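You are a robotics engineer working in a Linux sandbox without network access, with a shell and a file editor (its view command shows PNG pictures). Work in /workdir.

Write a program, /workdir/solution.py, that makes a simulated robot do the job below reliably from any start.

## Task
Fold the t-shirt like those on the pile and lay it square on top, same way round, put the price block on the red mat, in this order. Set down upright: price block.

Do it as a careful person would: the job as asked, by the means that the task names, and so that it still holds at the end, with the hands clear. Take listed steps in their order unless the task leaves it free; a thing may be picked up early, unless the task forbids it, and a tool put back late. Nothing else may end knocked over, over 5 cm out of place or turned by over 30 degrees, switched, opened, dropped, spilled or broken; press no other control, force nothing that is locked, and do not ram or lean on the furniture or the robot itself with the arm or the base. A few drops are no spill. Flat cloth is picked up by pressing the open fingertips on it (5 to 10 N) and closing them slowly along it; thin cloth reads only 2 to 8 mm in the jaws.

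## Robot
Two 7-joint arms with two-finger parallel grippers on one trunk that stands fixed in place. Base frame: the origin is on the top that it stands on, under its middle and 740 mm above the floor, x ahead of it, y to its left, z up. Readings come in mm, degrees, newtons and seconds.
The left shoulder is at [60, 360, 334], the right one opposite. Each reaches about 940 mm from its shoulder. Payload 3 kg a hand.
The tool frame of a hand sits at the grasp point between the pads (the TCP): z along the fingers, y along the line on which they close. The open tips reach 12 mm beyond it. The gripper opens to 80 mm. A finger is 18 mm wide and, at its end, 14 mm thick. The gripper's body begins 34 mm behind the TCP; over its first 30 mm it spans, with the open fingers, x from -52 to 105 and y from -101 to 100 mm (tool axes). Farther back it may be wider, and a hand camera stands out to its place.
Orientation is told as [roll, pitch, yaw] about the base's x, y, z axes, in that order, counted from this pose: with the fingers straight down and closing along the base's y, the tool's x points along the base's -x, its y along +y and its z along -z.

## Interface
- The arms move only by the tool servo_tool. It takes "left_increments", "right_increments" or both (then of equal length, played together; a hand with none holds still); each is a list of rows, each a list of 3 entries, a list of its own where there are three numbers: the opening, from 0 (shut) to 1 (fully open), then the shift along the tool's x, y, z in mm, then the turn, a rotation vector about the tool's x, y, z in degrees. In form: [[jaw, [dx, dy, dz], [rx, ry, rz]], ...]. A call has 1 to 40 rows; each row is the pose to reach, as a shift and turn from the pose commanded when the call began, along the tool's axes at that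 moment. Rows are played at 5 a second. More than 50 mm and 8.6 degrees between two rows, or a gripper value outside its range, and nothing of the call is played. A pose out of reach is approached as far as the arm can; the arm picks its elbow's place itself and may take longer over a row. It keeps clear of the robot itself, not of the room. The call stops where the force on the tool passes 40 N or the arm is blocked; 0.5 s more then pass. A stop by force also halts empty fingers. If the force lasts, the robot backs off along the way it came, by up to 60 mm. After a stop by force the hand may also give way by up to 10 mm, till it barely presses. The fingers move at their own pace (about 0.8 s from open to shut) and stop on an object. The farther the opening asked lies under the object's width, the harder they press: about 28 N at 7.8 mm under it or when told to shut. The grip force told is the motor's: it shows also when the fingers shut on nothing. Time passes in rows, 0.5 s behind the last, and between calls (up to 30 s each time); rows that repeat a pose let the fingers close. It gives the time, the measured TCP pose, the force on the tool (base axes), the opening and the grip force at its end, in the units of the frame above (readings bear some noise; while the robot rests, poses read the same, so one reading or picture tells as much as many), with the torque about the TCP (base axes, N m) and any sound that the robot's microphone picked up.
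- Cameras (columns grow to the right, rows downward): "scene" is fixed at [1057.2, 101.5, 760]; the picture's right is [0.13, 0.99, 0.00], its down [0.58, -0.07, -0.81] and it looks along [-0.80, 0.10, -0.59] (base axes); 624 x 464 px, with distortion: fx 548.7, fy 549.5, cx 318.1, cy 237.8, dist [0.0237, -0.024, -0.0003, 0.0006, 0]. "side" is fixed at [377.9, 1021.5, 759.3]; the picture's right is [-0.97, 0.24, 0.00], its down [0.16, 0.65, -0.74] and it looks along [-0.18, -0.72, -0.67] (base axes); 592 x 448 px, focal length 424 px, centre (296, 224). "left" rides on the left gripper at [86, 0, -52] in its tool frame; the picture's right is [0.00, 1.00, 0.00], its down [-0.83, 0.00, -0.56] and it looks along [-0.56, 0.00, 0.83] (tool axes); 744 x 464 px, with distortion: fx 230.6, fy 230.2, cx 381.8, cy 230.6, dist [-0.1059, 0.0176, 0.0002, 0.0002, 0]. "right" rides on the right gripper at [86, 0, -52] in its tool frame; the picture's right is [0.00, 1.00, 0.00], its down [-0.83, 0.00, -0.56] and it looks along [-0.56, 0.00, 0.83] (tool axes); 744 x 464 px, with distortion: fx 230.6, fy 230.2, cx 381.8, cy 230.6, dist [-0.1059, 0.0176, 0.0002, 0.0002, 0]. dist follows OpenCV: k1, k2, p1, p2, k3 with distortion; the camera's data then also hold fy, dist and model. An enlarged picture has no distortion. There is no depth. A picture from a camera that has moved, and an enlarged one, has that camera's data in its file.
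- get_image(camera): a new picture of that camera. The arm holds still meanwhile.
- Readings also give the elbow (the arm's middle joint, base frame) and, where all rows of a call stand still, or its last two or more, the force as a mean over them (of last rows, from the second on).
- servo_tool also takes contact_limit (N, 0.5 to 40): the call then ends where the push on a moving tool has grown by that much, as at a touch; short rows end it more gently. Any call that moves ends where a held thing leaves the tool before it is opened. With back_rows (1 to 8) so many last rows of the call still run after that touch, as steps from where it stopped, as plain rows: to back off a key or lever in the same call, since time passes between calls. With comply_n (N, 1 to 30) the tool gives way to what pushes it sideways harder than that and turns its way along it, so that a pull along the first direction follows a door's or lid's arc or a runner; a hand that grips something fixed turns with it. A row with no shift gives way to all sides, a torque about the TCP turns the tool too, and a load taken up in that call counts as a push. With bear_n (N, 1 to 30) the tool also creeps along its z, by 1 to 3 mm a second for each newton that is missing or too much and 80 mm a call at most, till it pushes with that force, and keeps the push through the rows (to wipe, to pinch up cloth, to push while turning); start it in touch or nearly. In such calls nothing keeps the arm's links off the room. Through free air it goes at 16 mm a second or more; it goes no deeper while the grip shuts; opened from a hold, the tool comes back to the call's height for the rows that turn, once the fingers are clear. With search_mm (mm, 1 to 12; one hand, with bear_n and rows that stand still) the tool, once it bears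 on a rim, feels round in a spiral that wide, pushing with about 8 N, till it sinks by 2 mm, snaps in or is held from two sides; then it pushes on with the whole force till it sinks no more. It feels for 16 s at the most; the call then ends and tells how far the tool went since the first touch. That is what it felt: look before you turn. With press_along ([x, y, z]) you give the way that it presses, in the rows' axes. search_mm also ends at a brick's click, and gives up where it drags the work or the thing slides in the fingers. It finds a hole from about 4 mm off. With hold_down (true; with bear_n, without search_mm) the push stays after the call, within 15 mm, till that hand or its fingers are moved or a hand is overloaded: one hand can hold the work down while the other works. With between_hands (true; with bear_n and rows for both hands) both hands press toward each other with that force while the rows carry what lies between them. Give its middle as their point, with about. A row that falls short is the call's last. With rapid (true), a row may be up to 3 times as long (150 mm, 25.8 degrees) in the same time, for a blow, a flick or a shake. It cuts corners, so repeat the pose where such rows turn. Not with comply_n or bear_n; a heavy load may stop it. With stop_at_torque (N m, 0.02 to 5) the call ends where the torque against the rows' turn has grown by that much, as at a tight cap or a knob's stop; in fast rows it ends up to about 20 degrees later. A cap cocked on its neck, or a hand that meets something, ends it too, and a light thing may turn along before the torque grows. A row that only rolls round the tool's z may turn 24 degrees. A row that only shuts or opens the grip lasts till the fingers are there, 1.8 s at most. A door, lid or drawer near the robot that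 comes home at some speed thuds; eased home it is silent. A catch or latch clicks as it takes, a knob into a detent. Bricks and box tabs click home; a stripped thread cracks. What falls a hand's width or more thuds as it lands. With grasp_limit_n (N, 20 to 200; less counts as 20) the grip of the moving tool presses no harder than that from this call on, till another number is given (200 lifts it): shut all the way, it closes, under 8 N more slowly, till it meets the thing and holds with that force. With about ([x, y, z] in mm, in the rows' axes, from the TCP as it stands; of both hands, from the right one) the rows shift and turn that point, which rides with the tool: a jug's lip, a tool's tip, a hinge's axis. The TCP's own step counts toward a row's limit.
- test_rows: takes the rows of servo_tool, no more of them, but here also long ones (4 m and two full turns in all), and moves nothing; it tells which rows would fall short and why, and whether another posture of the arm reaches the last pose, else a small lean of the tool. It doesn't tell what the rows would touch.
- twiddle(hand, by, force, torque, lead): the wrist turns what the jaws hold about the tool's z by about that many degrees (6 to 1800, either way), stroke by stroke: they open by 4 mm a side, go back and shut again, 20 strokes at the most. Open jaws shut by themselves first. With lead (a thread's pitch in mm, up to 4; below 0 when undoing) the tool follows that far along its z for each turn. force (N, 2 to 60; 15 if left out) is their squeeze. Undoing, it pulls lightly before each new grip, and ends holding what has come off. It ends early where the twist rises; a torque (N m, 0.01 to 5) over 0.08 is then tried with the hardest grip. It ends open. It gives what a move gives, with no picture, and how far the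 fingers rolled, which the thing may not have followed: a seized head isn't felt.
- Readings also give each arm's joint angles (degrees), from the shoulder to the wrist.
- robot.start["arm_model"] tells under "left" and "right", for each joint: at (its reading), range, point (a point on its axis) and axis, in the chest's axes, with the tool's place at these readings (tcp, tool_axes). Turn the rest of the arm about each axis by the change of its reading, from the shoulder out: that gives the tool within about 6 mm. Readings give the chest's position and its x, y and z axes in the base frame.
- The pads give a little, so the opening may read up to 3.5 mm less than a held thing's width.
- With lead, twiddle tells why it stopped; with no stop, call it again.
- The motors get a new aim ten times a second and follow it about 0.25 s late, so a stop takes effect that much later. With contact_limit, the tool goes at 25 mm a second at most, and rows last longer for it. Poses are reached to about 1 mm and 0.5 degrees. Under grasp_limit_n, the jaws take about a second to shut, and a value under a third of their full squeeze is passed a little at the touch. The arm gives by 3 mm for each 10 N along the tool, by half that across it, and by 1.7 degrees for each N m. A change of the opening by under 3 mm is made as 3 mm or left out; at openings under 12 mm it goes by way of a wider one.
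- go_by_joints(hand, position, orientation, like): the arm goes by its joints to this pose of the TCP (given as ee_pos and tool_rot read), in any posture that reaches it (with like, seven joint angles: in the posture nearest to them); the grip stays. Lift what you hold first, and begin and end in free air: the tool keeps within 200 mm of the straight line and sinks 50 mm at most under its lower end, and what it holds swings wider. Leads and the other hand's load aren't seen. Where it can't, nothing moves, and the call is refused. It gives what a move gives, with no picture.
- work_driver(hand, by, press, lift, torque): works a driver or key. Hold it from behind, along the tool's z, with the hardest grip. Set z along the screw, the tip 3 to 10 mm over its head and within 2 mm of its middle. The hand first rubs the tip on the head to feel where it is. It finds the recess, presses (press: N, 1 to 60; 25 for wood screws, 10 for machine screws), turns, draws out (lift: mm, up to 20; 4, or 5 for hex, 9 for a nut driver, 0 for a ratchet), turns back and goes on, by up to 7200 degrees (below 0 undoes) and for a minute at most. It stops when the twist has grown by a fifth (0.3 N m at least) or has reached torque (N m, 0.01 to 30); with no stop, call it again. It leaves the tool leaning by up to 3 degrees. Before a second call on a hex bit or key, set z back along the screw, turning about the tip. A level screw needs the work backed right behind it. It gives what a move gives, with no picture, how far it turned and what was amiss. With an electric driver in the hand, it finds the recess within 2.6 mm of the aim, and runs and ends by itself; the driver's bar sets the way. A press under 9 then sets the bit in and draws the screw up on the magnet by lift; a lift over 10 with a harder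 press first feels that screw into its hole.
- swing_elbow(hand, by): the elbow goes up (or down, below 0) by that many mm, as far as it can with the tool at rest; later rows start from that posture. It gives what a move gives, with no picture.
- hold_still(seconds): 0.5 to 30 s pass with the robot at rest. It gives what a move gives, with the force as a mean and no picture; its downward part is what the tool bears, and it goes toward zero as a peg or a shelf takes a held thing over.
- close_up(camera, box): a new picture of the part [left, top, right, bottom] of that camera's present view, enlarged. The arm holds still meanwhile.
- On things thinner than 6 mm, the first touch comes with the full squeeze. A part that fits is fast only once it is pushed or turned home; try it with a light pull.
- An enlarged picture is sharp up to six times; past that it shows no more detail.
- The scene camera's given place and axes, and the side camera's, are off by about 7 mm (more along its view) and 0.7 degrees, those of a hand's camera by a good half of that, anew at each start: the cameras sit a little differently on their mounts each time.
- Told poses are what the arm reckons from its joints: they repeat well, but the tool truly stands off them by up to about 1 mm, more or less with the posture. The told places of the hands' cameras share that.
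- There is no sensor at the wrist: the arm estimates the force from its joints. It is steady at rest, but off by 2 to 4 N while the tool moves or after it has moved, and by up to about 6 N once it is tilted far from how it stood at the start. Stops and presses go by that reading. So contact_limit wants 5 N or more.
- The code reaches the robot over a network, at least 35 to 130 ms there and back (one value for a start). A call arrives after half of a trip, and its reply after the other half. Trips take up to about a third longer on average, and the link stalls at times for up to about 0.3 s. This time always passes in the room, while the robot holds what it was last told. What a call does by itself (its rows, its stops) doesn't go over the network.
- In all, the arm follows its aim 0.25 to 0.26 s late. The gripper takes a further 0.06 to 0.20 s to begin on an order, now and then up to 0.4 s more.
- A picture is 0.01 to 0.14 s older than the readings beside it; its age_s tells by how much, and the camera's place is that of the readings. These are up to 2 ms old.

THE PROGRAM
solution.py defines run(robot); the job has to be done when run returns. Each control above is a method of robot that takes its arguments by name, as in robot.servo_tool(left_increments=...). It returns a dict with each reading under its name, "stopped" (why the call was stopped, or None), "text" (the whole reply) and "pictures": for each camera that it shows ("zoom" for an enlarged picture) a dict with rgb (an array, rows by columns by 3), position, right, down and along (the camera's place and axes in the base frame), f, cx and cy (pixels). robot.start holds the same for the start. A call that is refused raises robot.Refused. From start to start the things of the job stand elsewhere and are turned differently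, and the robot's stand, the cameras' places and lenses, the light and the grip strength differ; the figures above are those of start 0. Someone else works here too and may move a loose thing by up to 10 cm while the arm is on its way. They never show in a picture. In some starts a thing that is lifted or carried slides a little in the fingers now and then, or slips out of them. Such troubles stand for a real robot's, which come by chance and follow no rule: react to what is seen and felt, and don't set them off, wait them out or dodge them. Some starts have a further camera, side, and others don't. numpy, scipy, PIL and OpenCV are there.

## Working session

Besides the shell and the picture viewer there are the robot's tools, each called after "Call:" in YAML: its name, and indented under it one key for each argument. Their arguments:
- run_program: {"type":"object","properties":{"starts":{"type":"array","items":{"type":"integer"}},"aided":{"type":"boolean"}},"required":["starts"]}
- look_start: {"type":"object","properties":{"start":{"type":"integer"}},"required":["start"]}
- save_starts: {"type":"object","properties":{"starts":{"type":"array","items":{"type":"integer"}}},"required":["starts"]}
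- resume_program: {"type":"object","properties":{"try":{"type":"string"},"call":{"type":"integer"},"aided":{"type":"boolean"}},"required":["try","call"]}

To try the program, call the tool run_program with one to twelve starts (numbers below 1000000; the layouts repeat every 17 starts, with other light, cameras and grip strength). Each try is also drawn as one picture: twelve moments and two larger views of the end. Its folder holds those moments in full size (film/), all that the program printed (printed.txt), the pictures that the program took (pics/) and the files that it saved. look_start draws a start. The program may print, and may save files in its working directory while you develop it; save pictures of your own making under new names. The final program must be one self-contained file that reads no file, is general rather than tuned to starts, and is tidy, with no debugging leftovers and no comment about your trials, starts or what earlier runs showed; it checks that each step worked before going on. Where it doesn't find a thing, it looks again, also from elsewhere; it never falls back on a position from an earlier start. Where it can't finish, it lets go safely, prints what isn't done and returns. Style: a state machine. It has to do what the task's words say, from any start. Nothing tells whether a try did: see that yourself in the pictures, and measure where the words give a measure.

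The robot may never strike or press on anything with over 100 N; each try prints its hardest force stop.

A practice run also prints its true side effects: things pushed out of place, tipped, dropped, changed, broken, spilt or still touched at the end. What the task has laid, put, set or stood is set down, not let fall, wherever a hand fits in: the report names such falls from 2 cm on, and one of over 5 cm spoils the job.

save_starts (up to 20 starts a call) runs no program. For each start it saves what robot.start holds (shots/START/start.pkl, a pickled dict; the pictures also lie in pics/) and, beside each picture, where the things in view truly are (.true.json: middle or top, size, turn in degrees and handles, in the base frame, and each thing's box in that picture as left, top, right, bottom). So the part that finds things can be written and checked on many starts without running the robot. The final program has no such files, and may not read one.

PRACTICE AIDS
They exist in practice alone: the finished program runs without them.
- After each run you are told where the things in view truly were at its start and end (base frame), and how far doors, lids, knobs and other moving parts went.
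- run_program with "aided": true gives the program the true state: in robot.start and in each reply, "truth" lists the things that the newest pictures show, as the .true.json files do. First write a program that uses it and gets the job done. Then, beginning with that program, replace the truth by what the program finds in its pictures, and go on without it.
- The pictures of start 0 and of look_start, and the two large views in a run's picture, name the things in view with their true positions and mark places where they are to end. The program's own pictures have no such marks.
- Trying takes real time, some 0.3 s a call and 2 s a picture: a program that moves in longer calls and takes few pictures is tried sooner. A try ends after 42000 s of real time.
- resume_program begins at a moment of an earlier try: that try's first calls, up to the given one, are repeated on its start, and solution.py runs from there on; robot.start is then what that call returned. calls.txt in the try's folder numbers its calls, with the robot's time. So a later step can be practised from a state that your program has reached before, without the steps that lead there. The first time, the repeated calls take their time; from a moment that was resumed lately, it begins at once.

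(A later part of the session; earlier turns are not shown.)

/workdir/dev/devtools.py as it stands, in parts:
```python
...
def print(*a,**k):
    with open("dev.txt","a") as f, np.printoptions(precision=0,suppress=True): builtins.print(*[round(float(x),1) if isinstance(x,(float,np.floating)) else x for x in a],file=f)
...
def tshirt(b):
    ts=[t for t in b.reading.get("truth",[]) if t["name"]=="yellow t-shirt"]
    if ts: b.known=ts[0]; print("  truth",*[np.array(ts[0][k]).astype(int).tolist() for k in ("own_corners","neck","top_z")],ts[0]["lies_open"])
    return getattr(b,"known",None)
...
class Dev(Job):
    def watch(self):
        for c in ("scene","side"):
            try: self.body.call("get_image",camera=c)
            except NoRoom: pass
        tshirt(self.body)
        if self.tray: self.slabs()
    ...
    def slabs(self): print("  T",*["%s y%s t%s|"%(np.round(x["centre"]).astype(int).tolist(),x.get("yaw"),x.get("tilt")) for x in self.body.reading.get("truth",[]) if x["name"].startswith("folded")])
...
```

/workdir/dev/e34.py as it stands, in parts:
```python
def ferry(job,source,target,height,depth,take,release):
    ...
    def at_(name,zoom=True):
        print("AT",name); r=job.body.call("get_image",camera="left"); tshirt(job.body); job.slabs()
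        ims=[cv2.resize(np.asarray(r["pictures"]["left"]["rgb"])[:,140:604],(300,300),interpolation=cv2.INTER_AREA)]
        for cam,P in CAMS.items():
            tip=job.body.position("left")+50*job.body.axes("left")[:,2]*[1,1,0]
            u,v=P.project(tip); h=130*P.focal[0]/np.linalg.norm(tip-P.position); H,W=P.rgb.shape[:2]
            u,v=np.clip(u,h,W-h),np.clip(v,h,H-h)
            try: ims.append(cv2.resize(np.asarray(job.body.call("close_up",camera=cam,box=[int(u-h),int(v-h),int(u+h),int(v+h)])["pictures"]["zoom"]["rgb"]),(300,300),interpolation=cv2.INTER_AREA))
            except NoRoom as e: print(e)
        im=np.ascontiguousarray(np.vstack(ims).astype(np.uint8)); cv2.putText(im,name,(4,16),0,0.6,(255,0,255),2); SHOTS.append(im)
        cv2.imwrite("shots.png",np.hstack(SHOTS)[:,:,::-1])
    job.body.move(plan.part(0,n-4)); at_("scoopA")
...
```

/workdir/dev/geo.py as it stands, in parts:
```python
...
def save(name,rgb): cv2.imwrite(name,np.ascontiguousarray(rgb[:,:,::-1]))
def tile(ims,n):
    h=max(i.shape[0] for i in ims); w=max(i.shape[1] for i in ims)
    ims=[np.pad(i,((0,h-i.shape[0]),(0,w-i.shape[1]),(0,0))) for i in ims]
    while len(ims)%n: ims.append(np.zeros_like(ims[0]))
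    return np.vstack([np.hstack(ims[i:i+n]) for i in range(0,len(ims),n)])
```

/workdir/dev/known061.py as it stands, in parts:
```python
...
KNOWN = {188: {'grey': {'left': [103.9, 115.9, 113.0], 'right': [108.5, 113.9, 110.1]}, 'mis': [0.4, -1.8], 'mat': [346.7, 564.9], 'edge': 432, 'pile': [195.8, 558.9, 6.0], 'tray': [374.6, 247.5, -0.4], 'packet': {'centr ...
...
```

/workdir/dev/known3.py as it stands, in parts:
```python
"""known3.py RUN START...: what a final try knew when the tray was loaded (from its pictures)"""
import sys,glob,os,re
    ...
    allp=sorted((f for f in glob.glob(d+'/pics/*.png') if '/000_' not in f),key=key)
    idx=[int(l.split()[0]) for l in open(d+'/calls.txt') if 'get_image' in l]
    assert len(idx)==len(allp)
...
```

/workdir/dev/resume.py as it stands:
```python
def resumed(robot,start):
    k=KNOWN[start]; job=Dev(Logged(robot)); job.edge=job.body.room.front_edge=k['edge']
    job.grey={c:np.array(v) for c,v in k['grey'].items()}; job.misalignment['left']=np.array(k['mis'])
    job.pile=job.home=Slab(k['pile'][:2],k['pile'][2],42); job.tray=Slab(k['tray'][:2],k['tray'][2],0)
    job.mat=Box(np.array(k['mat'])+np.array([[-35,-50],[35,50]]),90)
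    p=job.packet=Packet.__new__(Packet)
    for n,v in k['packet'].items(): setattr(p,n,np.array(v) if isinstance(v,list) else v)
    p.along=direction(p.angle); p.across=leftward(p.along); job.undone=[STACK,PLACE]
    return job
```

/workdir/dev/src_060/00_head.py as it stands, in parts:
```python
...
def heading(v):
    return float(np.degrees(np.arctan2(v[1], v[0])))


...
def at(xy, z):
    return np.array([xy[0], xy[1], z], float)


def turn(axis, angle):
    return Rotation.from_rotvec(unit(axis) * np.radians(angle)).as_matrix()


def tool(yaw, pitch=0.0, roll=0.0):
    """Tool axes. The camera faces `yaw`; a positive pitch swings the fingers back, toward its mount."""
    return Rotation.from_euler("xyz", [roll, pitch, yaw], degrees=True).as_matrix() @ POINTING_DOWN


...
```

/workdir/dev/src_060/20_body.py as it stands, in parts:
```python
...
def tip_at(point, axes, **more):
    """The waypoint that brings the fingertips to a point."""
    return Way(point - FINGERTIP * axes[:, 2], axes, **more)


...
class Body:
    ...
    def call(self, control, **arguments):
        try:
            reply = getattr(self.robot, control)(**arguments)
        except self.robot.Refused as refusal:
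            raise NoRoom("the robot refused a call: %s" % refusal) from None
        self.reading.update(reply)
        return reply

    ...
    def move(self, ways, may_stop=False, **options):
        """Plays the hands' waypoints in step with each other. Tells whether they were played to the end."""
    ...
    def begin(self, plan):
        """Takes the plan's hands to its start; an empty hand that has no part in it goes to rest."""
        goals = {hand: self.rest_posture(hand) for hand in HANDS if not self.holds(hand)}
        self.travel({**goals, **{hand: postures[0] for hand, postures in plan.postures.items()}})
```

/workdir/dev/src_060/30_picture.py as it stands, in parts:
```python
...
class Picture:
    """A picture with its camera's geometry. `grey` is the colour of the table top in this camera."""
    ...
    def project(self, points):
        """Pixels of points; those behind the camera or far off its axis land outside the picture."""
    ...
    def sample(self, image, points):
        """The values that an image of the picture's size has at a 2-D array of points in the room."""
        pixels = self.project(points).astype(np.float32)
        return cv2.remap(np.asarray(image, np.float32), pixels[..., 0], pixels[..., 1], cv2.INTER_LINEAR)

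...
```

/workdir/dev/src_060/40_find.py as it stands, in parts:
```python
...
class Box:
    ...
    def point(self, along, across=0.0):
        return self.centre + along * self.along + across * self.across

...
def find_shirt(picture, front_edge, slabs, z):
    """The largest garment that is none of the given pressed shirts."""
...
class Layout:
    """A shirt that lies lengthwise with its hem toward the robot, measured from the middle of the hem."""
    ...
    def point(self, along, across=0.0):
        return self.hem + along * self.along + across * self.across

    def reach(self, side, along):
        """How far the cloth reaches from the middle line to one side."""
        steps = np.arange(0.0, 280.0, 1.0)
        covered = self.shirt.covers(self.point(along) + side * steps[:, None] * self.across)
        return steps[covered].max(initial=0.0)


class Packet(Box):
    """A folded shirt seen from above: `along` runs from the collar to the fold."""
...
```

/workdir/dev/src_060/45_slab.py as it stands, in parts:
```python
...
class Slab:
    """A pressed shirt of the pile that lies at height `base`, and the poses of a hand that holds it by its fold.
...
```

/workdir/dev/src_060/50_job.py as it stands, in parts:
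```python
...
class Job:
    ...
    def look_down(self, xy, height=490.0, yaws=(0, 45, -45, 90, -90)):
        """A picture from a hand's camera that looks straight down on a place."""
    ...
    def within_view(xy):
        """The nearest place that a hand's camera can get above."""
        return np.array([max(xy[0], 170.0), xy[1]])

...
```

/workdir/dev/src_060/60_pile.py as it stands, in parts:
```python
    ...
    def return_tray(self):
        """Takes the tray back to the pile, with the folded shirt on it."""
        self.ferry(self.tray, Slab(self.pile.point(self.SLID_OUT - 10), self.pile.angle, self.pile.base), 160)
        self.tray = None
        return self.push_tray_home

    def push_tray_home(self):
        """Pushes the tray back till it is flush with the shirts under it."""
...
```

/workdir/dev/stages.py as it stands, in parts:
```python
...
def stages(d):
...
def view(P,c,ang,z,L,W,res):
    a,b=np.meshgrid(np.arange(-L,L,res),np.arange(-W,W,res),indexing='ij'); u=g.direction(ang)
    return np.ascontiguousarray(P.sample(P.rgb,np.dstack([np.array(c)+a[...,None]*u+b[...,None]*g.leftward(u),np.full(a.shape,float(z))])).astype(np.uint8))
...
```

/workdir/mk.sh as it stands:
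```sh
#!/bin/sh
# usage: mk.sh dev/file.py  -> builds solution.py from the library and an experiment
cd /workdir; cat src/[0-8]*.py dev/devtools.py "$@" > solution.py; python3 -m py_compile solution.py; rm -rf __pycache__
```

View /tmp/s.png

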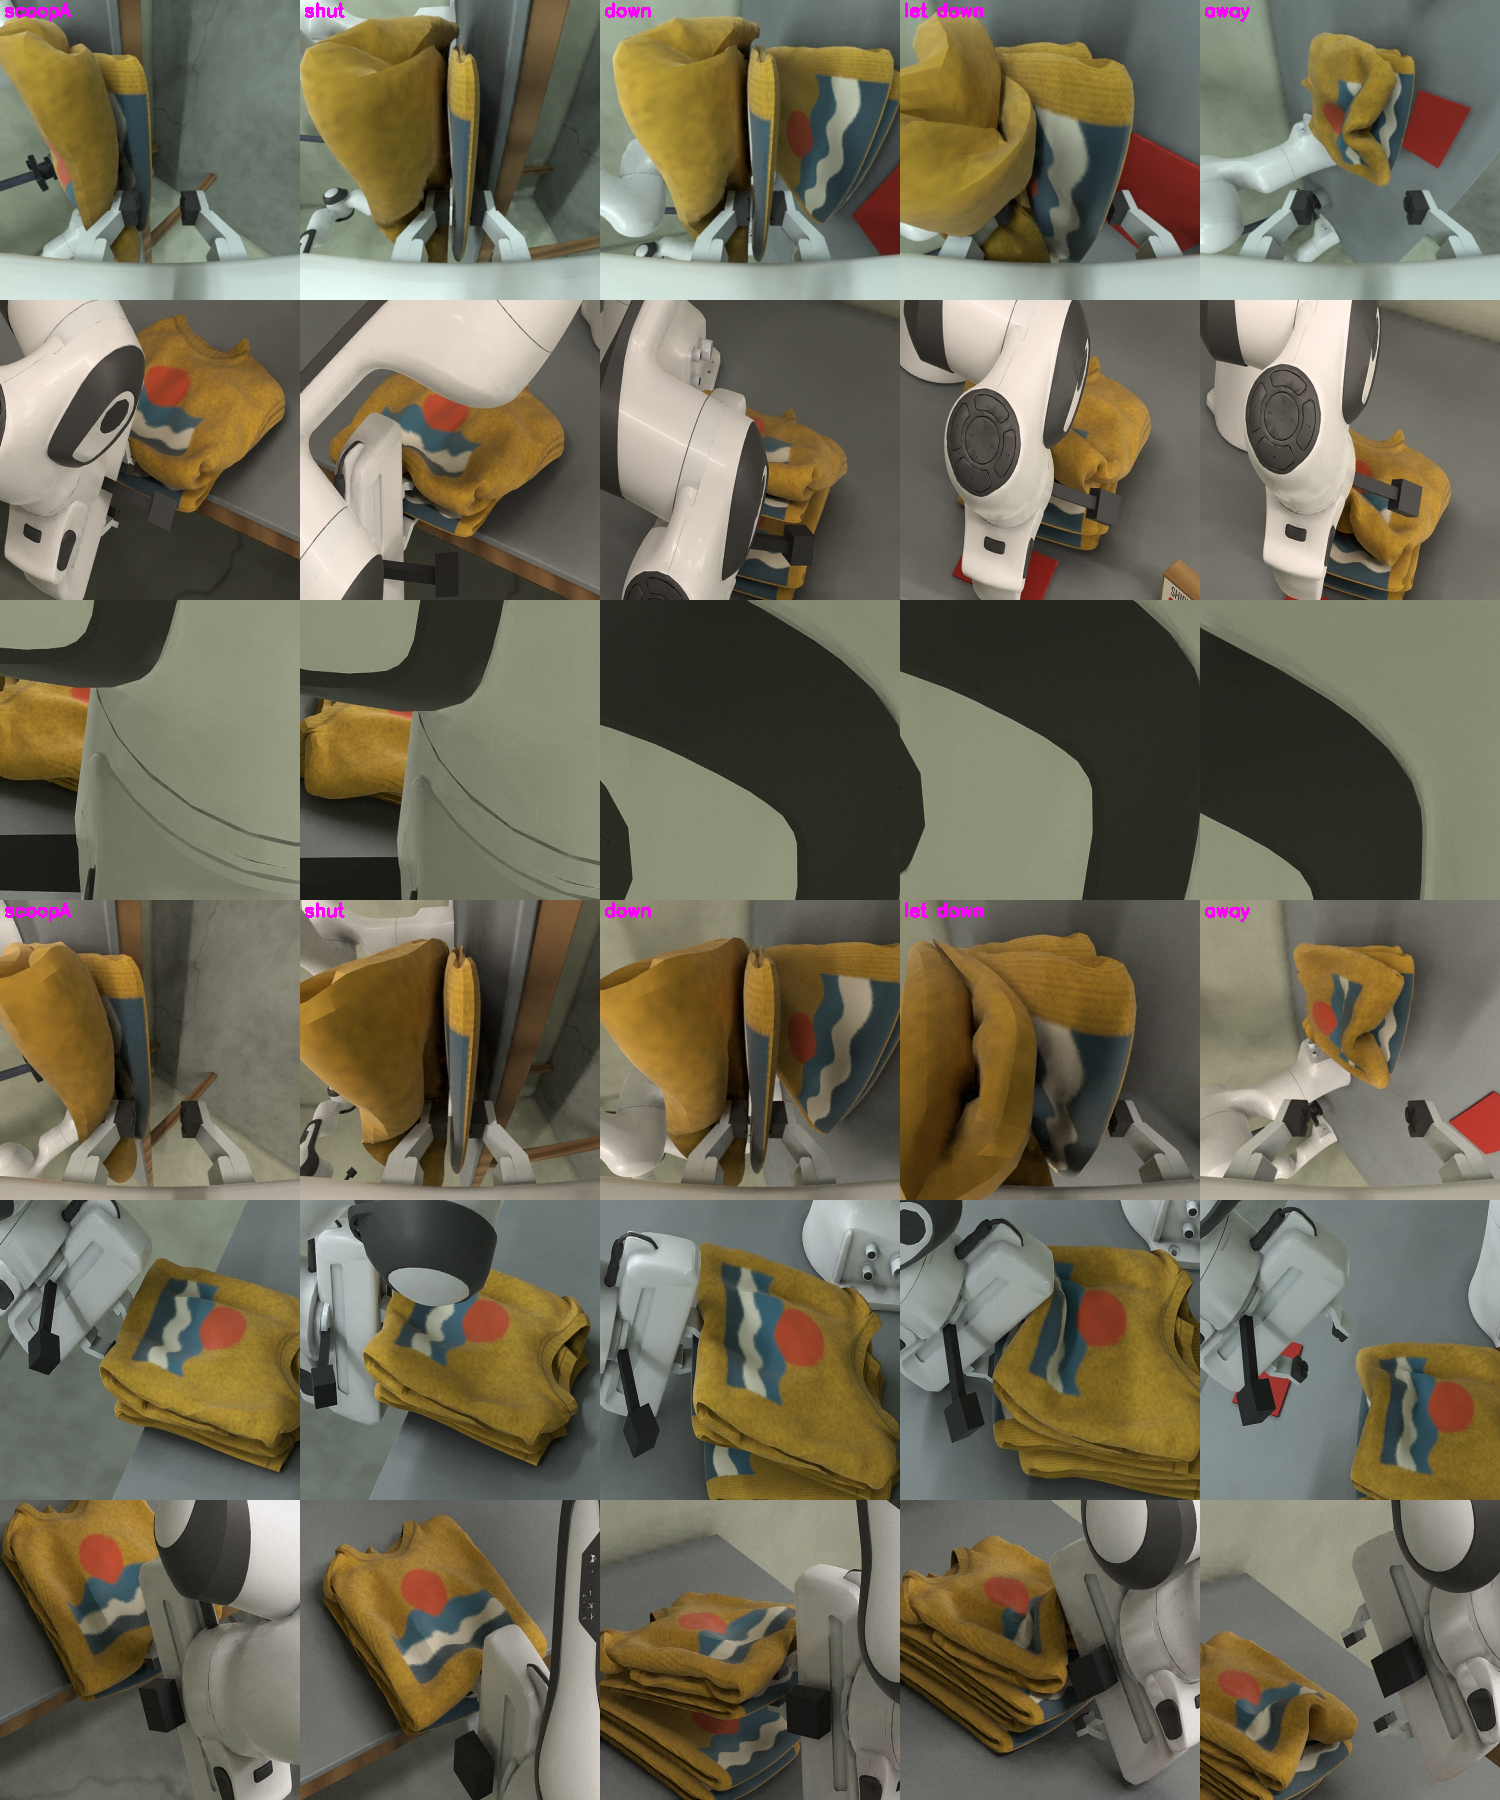

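```bash
cd /workdir/dev; cat > e35.py <<'EOF'
def endview(job,name):
    P=job.look_down(job.within_view(job.pile.centre)); print("AT",name); tshirt(job.body); job.slabs()
    a,b=np.meshgrid(np.arange(-140,140,.7),np.arange(-140,140,.7),indexing='ij'); s=job.pile
    im=np.ascontiguousarray(P.sample(P.rgb,np.dstack([s.centre+a[...,None]*s.along+b[...,None]*s.across,np.full(a.shape,76.)])).astype(np.uint8))
    cv2.rectangle(im,(65,51),(335,363),(0,255,255),1); ims=[im]
    for cam,P in CAMS.items():
        tip=at(s.point(30),70); u,v=P.project(tip); h=160*P.focal[0]/np.linalg.norm(tip-P.position); H,W=P.rgb.shape[:2]
        u,v=np.clip(u,h,W-h),np.clip(v,h,H-h)
        ims.append(cv2.resize(np.asarray(job.body.call("close_up",camera=cam,box=[int(u-h),int(v-h),int(u+h),int(v+h)])["pictures"]["zoom"]["rgb"]),(400,400),interpolation=cv2.INTER_AREA))
    im=np.ascontiguousarray(np.hstack(ims).astype(np.uint8)); cv2.putText(im,name,(4,16),0,0.6,(255,0,255),2); SHOTS.append(im)
    cv2.imwrite("shots.png",np.vstack(SHOTS)[:,:,::-1])
def stroke(self,path,jaw):
    pile, options, costs = self.pile, [], []
    for yaw, lean, swing in itertools.product((0, 180), (35, 45, 25), (0, -10, 10, -20, 20)):
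        axes = turn(at(pile.along, 0), swing) @ tool(pile.angle + yaw, lean * np.cos(np.radians(yaw)))
        def way(along, z, **more):
            return tip_at(at(pile.point(along), pile.base + Slab.THICKNESS + z), axes, **more)
        options.append([way(140, 90, jaw=jaw), way(path[0][0], 85)]+[way(a,z,step=12) for a,z in path]+[way(path[-1][0]+15,90)])
        costs.append(0.4 * abs(lean - 35) + abs(swing))
    plan = self.body.plan({"left": options}, {"left": costs})
    self.body.begin(plan)
    self.body.move(plan.ways)
SHOTS=[]; CAMS={}
def run(robot):
    start=min(KNOWN,key=lambda s:abs(KNOWN[s]['clock']-robot.start['clock']))
    job=resumed(robot,start); print("BEGIN",start)
    try:
        for cam in ("scene","side"):
            try: CAMS[cam]=Picture(job.body.call("get_image",camera=cam)["pictures"][cam])
            except NoRoom: pass
        job.return_tray(); job.push_tray_home(); endview(job,"home")
        for k,(path,jaw) in enumerate(STROKES):
            stroke(job,path,jaw); endview(job,"stroke%d"%k)
    except Exception:
        import traceback; print(traceback.format_exc()); job.watch()
STROKES=[([(15,36),(110,28)],0.25),([(15,28),(110,20)],0.25)]
EOF
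cd ..; ./mk.sh dev/known061.py dev/resume.py dev/e35.py
```

```text
(no output)
```

Call:
resume_program:
  try: "060_start180"
  call: 151
  aided: true

```text
start 180: the program ran to its end; ended at 416 s after 29 calls; force stops 0; side effects: none; picture: runs/064_start180/film.png
truly, at the start (base frame, mm): yellow t-shirt middle [217.0, -90.0, 26.0], its own corners (two of the hem, then the upper outer ends) [[200.0, -82.0, 1.0], [228.0, -143.0, 1.0], [246.0, -181.0, 5.0], [159.0, -10.0, 1.0]], the middle of its top edge [206.0, -205.0, 1.0], 24% lying open; price block middle [381.0, 722.0, 18.0], turned 26.0 degrees; red mat top [397.0, 565.0, 3.0], turned 90.0 degrees
truly, at the end (base frame, mm): yellow t-shirt middle [120.0, 616.0, 76.0], its own corners (two of the hem, then the upper outer ends) [[72.0, 578.0, 69.0], [56.0, 644.0, 76.0], [34.0, 648.0, 64.0], [69.0, 592.0, 78.0]], the middle of its top edge [15.0, 580.0, 70.0], 27% lying open; price block middle [430.0, 794.0, 18.0], turned -2.0 degrees; red mat top [397.0, 565.0, 3.0], turned 90.0 degrees; folded yellow t-shirt middle [104.0, 611.0, 52.0], turned 102.0 degrees; folded yellow t-shirt middle [97.0, 612.0, 31.0], turned 104.0 degrees; folded yellow t-shirt middle [93.0, 603.0, 10.0], turned 102.0 degrees
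```

```bash
cd /workdir; d=$(ls -d runs/* | tail -1); grep -v '^  #' $d/dev.txt | cut -c1-200; cp $d/shots.png /tmp/s.png
```

```text
BEGIN 180
PLAN ferry 25 {'l': 0}
PLAN push_tray_home 35 {'l': 0}
AT home
  truth [[70, 577, 68], [51, 643, 74], [31, 647, 63], [63, 591, 76]] [2, 579, 70] 121 0.3
  T [104, 611, 52] y102.0 t0| [97, 612, 31] y104.0 t0| [93, 603, 10] y102.0 t0|
PLAN stroke 31 {'l': 0}
AT stroke0
  truth [[72, 578, 69], [54, 644, 75], [33, 647, 63], [67, 592, 78]] [11, 580, 70] 99 0.3
  T [104, 611, 52] y102.0 t0| [97, 612, 31] y104.0 t0| [93, 603, 10] y102.0 t0|
PLAN stroke 31 {'l': 0}
AT stroke1
  truth [[72, 578, 69], [56, 644, 76], [34, 648, 64], [69, 592, 78]] [15, 580, 70] 99 0.3
  T [104, 611, 52] y102.0 t0| [97, 612, 31] y104.0 t0| [93, 603, 10] y102.0 t0|
```

View /tmp/s.png

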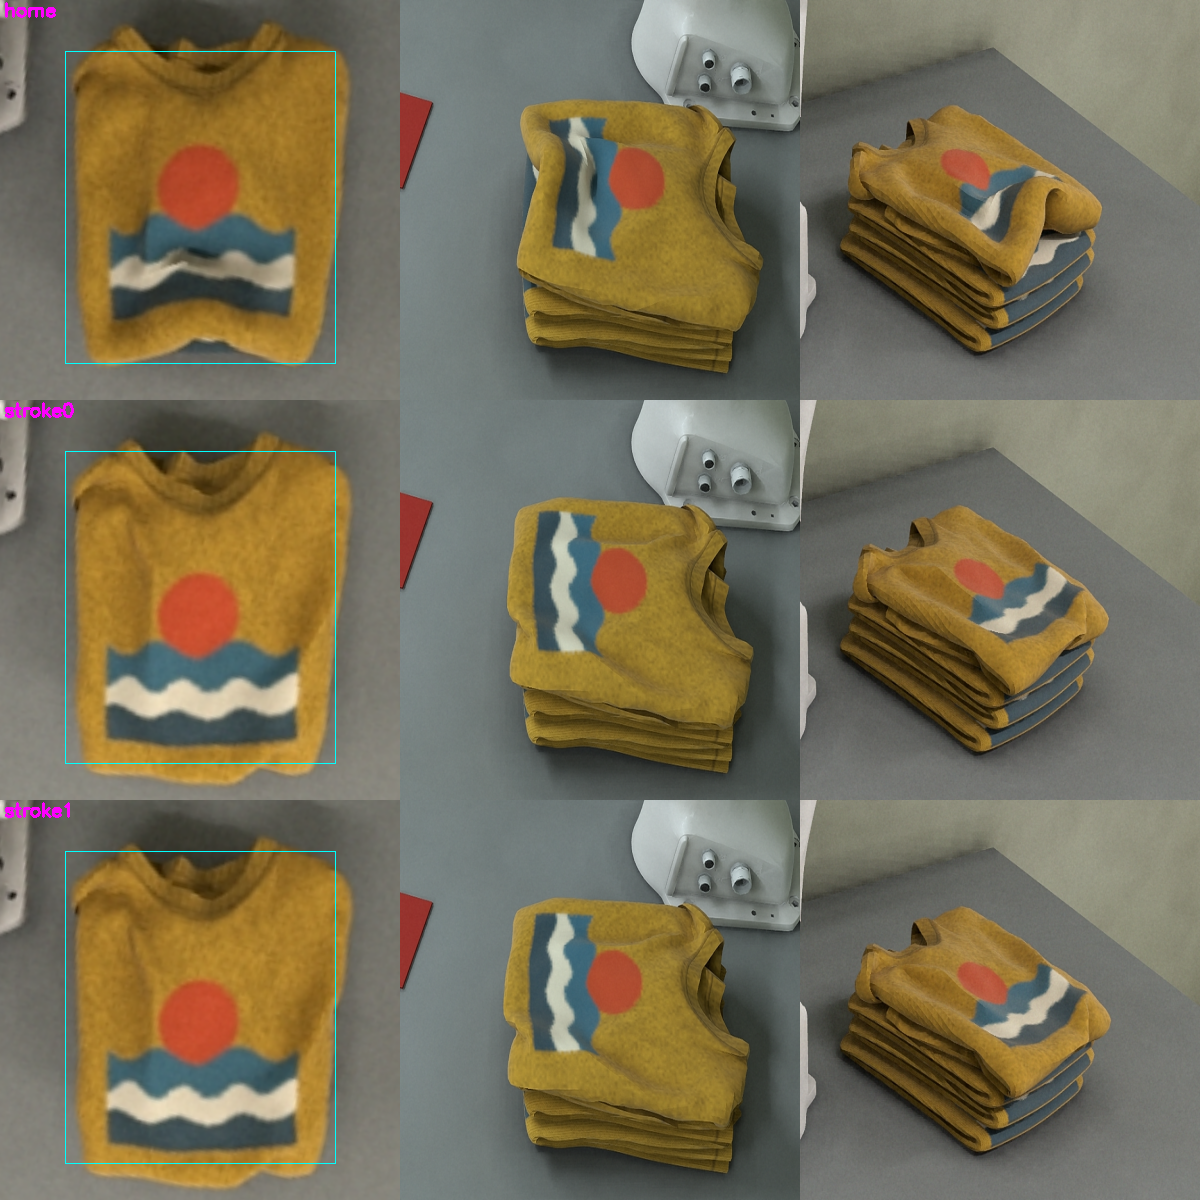

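```bash
cd /workdir; echo 'STROKES=[([(22,56),(72,22)],0.25),([(22,56),(72,22)],0.25)]' > /tmp/par.py; ./mk.sh dev/known061.py dev/resume.py dev/e35.py /tmp/par.py
```

```text
(no output)
```

Call:
resume_program:
  try: "060_start180"
  call: 151
  aided: true

```text
start 180: the program ran to its end; ended at 414 s after 29 calls; force stops 0; side effects: none; picture: runs/065_start180/film.png
truly, at the start (base frame, mm): yellow t-shirt middle [217.0, -90.0, 26.0], its own corners (two of the hem, then the upper outer ends) [[200.0, -82.0, 1.0], [228.0, -143.0, 1.0], [246.0, -181.0, 5.0], [159.0, -10.0, 1.0]], the middle of its top edge [206.0, -205.0, 1.0], 24% lying open; price block middle [381.0, 722.0, 18.0], turned 26.0 degrees; red mat top [397.0, 565.0, 3.0], turned 90.0 degrees
truly, at the end (base frame, mm): yellow t-shirt middle [116.0, 615.0, 77.0], its own corners (two of the hem, then the upper outer ends) [[72.0, 578.0, 68.0], [53.0, 643.0, 75.0], [32.0, 646.0, 63.0], [66.0, 591.0, 77.0]], the middle of its top edge [7.0, 579.0, 70.0], 27% lying open; price block middle [430.0, 794.0, 18.0], turned -2.0 degrees; red mat top [397.0, 565.0, 3.0], turned 90.0 degrees; folded yellow t-shirt middle [105.0, 611.0, 52.0], turned 103.0 degrees; folded yellow t-shirt middle [97.0, 612.0, 31.0], turned 104.0 degrees; folded yellow t-shirt middle [93.0, 603.0, 10.0], turned 102.0 degrees
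```

Call:
resume_program:
  try: "061_start188"
  call: 135
  aided: true

```text
start 188: the program ran to its end; ended at 375 s after 29 calls; force stops 0; side effects: none; picture: runs/066_start188/film.png
truly, at the start (base frame, mm): yellow t-shirt middle [241.0, 34.0, 26.0], its own corners (two of the hem, then the upper outer ends) [[223.0, 41.0, 1.0], [257.0, -17.0, 1.0], [280.0, -53.0, 5.0], [174.0, 107.0, 1.0]], the middle of its top edge [242.0, -81.0, 1.0], 24% lying open; price block middle [311.0, 762.0, 18.0], turned -114.0 degrees; red mat top [347.0, 565.0, 3.0], turned 90.0 degrees; folded yellow t-shirt middle [192.0, 558.0, 52.0], turned 96.0 degrees; folded yellow t-shirt middle [185.0, 559.0, 31.0], turned 97.0 degrees; folded yellow t-shirt middle [180.0, 554.0, 10.0], turned 94.0 degrees
truly, at the end (base frame, mm): yellow t-shirt middle [213.0, 564.0, 76.0], its own corners (two of the hem, then the upper outer ends) [[145.0, 521.0, 68.0], [143.0, 602.0, 75.0], [164.0, 579.0, 73.0], [156.0, 575.0, 70.0]], the middle of its top edge [114.0, 524.0, 79.0], 29% lying open; price block middle [311.0, 762.0, 18.0], turned -114.0 degrees; red mat top [347.0, 565.0, 3.0], turned 90.0 degrees; folded yellow t-shirt middle [194.0, 562.0, 52.0], turned 96.0 degrees; folded yellow t-shirt middle [177.0, 558.0, 31.0], turned 97.0 degrees; folded yellow t-shirt middle [173.0, 553.0, 10.0], turned 94.0 degrees
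```

```bash
cd /workdir; for d in $(ls -d runs/* | tail -2); do grep -v '^  #' $d/dev.txt | cut -c1-200; done; python3 - <<'EOF'
import cv2,numpy as np,glob
ims=[cv2.imread(d+'/shots.png') for d in sorted(glob.glob('/workdir/runs/*'))[-2:]]
cv2.imwrite('/tmp/s.png',np.hstack([ims[0][:,:400],ims[0][:,800:],ims[1][:,:800]]))
EOF
```

```text
BEGIN 180
PLAN ferry 25 {'l': 0}
PLAN push_tray_home 35 {'l': 0}
AT home
  truth [[72, 577, 68], [51, 643, 74], [31, 646, 63], [65, 591, 76]] [4, 578, 70] 119 0.3
  T [105, 611, 52] y103.0 t0| [97, 612, 31] y104.0 t0| [93, 603, 10] y102.0 t0|
PLAN stroke 34 {'l': 0}
AT stroke0
  truth [[72, 578, 68], [53, 643, 75], [32, 646, 63], [66, 591, 77]] [7, 579, 70] 110 0.3
  T [105, 611, 52] y103.0 t0| [97, 612, 31] y104.0 t0| [93, 603, 10] y102.0 t0|
PLAN stroke 34 {'l': 0}
AT stroke1
  truth [[72, 578, 68], [53, 643, 75], [32, 646, 63], [66, 591, 77]] [7, 579, 70] 109 0.3
  T [105, 611, 52] y103.0 t0| [97, 612, 31] y104.0 t0| [93, 603, 10] y102.0 t0|
BEGIN 188
PLAN ferry 25 {'l': 0}
PLAN push_tray_home 35 {'l': 0}
AT home
  truth [[145, 521, 68], [142, 602, 75], [164, 580, 73], [155, 575, 71]] [112, 522, 77] 121 0.3
  T [194, 562, 52] y96.0 t0| [177, 558, 31] y97.0 t0| [173, 553, 10] y94.0 t0|
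PLAN stroke 35 {'l': 0}
AT stroke0
  truth [[145, 521, 68], [143, 602, 75], [164, 579, 73], [156, 575, 70]] [114, 524, 79] 108 0.3
  T [194, 562, 52] y96.0 t0| [177, 558, 31] y97.0 t0| [173, 553, 10] y94.0 t0|
PLAN stroke 35 {'l': 0}
AT stroke1
  truth [[145, 521, 68], [143, 602, 75], [164, 579, 73], [156, 575, 70]] [114, 524, 79] 108 0.3
  T [194, 562, 52] y96.0 t0| [177, 558, 31] y97.0 t0| [173, 553, 10] y94.0 t0|
```

View /tmp/s.png

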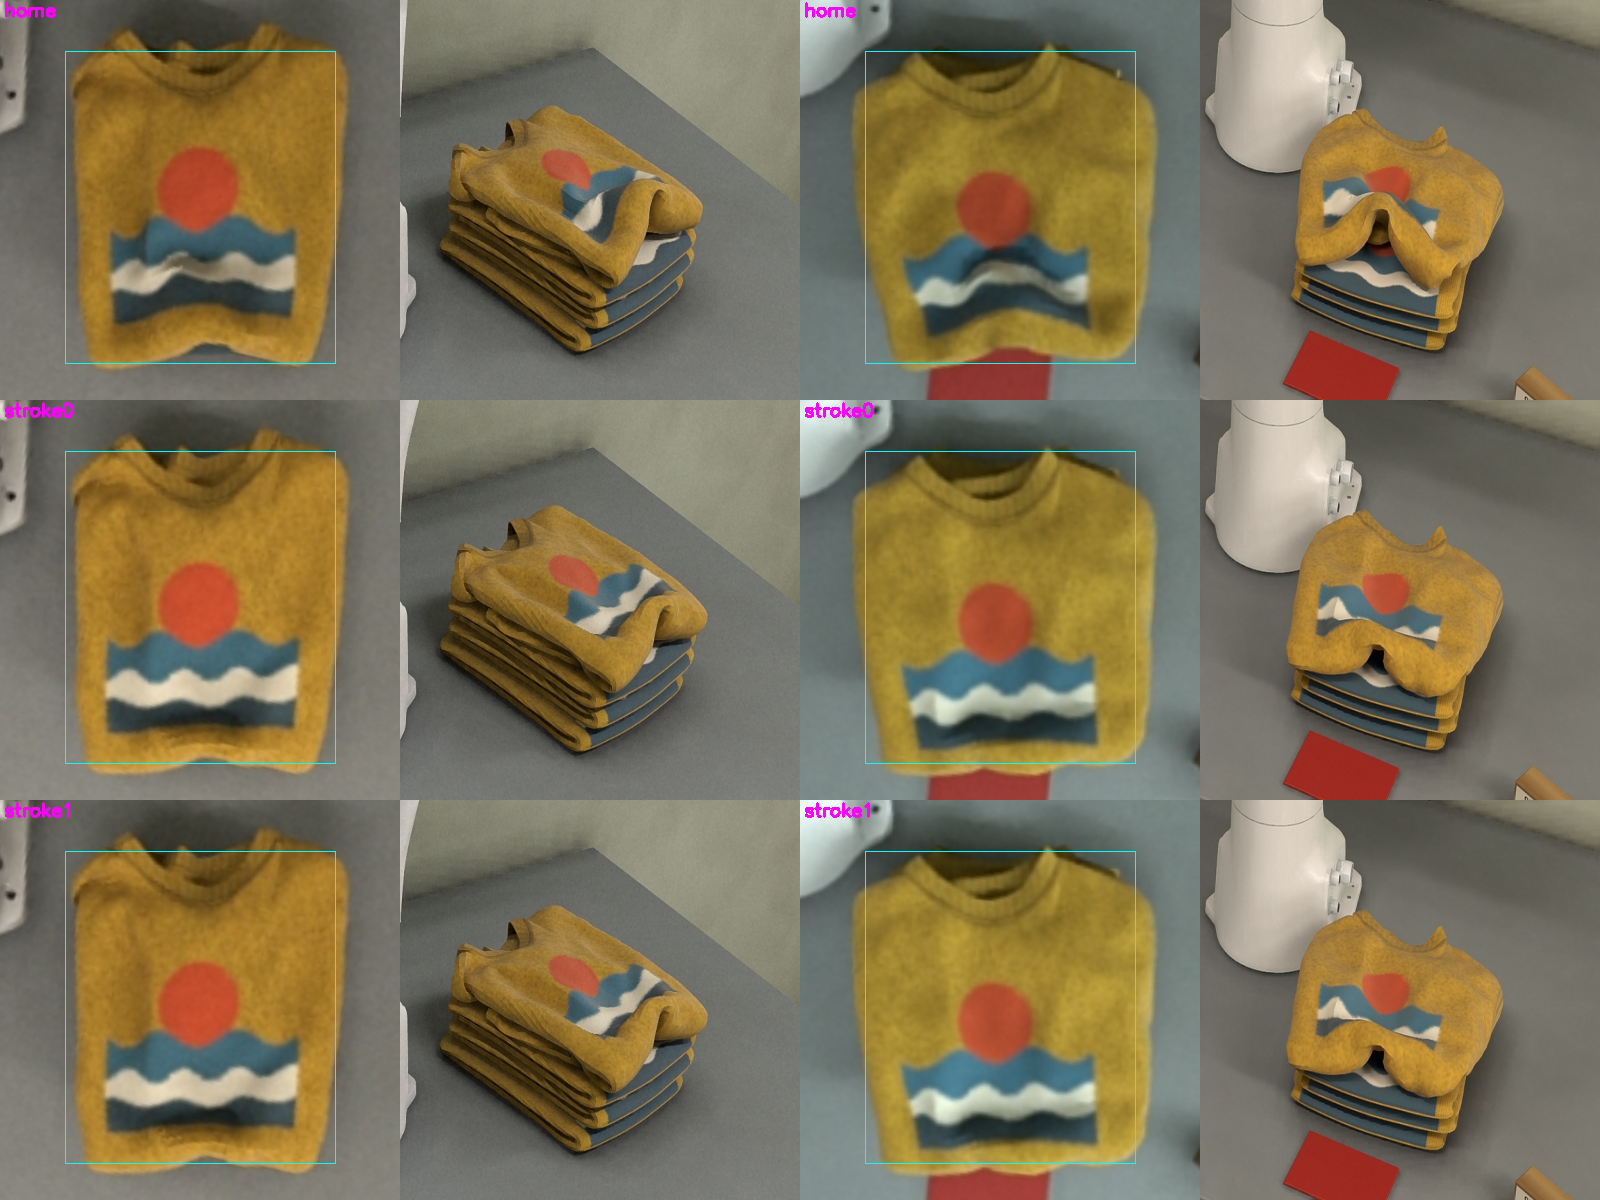

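```bash
cd /workdir/dev; cat > strips.py <<'EOF'
from stages import *
R=[]; ims=[]
for t in sys.argv[1:]:
    d=sorted(glob.glob('/workdir/runs/06[01]_start%s'%t))[-1]; o,pile=stages(d)
    edge=432 if int(t)%17 in (0,1,2,3,4,6,11,14,15) else 482
    P=o['strip'][0]; sh=g.find_shirt(P,edge,[],8.); st=g.Layout(sh); fl=g.Layout(g.find_shirt(o['flat'][0],edge,[],4.))
    gr=(edge-st.hem[0])/st.along[0]; gf=(edge-fl.hem[0])/fl.along[0]
    pk=g.Packet(g.find_shirt(o['packet'][0],edge,[g.Slab((400,245),0,0)],12))
    w=[st.reach(1,a)+st.reach(-1,a) for a in (30,100,200,280,330)]
    r=[edge,gf,fl.length,gr,st.length,np.clip(gr-200,185,198),pk.point(pk.length/2)[0]-edge,pk.sun_to_fold,g.heading(st.along),fl.widths.mean(),*w,pk.width]
    R.append(r); print(t,' '.join('%5.0f'%x for x in r))
    im=view(P,(edge-170,0),0,8,240,130,1.6); cv2.putText(im,'%s F%.0f w%.0f'%(t,pk.sun_to_fold,pk.width),(2,14),0,0.5,(255,0,255),2); ims.append(im)
R=np.array(R); np.save('/tmp/R.npy',R); print('   ',' '.join('%5.0f'%x for x in R.mean(0)));print('   ',' '.join('%5.2f'%x for x in np.corrcoef(R.T)[7]));print('   ',' '.join('%5.2f'%x for x in np.corrcoef(R.T)[-1]))
save('/tmp/s.png',tile(ims,8))
EOF
echo "     edge gflat lflat gstrip lstrip rad  over    F   yaw  wflat  w30  w100  w200  w280  w330   pkw"; python3 strips.py $(seq 175 198)
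```

```text
     edge gflat lflat gstrip lstrip rad  over    F   yaw  wflat  w30  w100  w200  w280  w330   pkw
175   482   360   397   370   404   185    30    95    -1   308   161   165   167   167   165   170
176   432   376   402   390   414   190    20    99     0   309   165   163   163   163   161   172
177   482   372   409   381   416   185    22    83     2   318   173   177   173   169   167   180
178   482   362   390   373   411   185    31   103     1   305   169   171   171   167   165   180
179   482   366   393   378   406   185    18    96    -1   305   167   173   175   167   165   170
180   482   361   396   374   407   185    28   119     1   302   169   179   179   179   177   182
181   432   359   397   380   412   185    24   103     5   303   157   167   170   168   167   172
182   482   357   395   369   402   185    23    85     1   308   165   163   162   159   159   168
183   482   366   398   386   411   186    22    82    -1   310   143   153   161   161   159   164
184   432   383   423   386   421   186    27   102     4   314   169   166   161   161   163   171
185   432   362   396   378   412   185    26    96     4   308   171   179   179   173   170   178
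186   482   376   397   378   403   185    25   116     4   301   177   182   173   165   163   182
187   432   364   387   380   408   185    23   100     7   311   154   164   173   168   168   173
188   432   360   390   381   407   185    26   108     4   289   165   170   185   187   194   203
189   432   384   405   392   409   192    13    98    -4   301   160   168   166   165   164   179
190   432   358   370   371   399   185    17   123     1   305   157   169   167   161   157   175
191   432   369   404   385   415   185    23    96     6   301   166   164   170   166   166   173
192   482   369   409   369   410   185    37   102     8   284   176   189   186   174   165   200
193   432   370   402   382   420   185    25   109    -0   307   169   173   173   167   165   178
194   482   376   404   378   411   185    32   118     4   312   171   180   184   178   175   185
195   482   372   401   385   411   185    16    88    -3   308   169   172   173   169   169   187
196   482   367   386   385   402   185    14   101     1   305   147   155   157   153   155   168
197   482   361   401   375   412   185    26   106     3   300   173   179   179   180   180   190
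198   432   379   413   388   414   188    20    98     4   307   155   164   165   158   155   171
      459   368   399   380   410   186    24   101     2   305   164   170   171   168   166   178
    -0.15 -0.07 -0.30 -0.26 -0.23 -0.14  0.26  1.00  0.24 -0.31  0.24  0.42  0.38  0.33  0.28  0.34
     0.10 -0.04  0.07 -0.25  0.03 -0.18  0.43  0.34  0.29 -0.67  0.60  0.72  0.83  0.80  0.73  1.00
```

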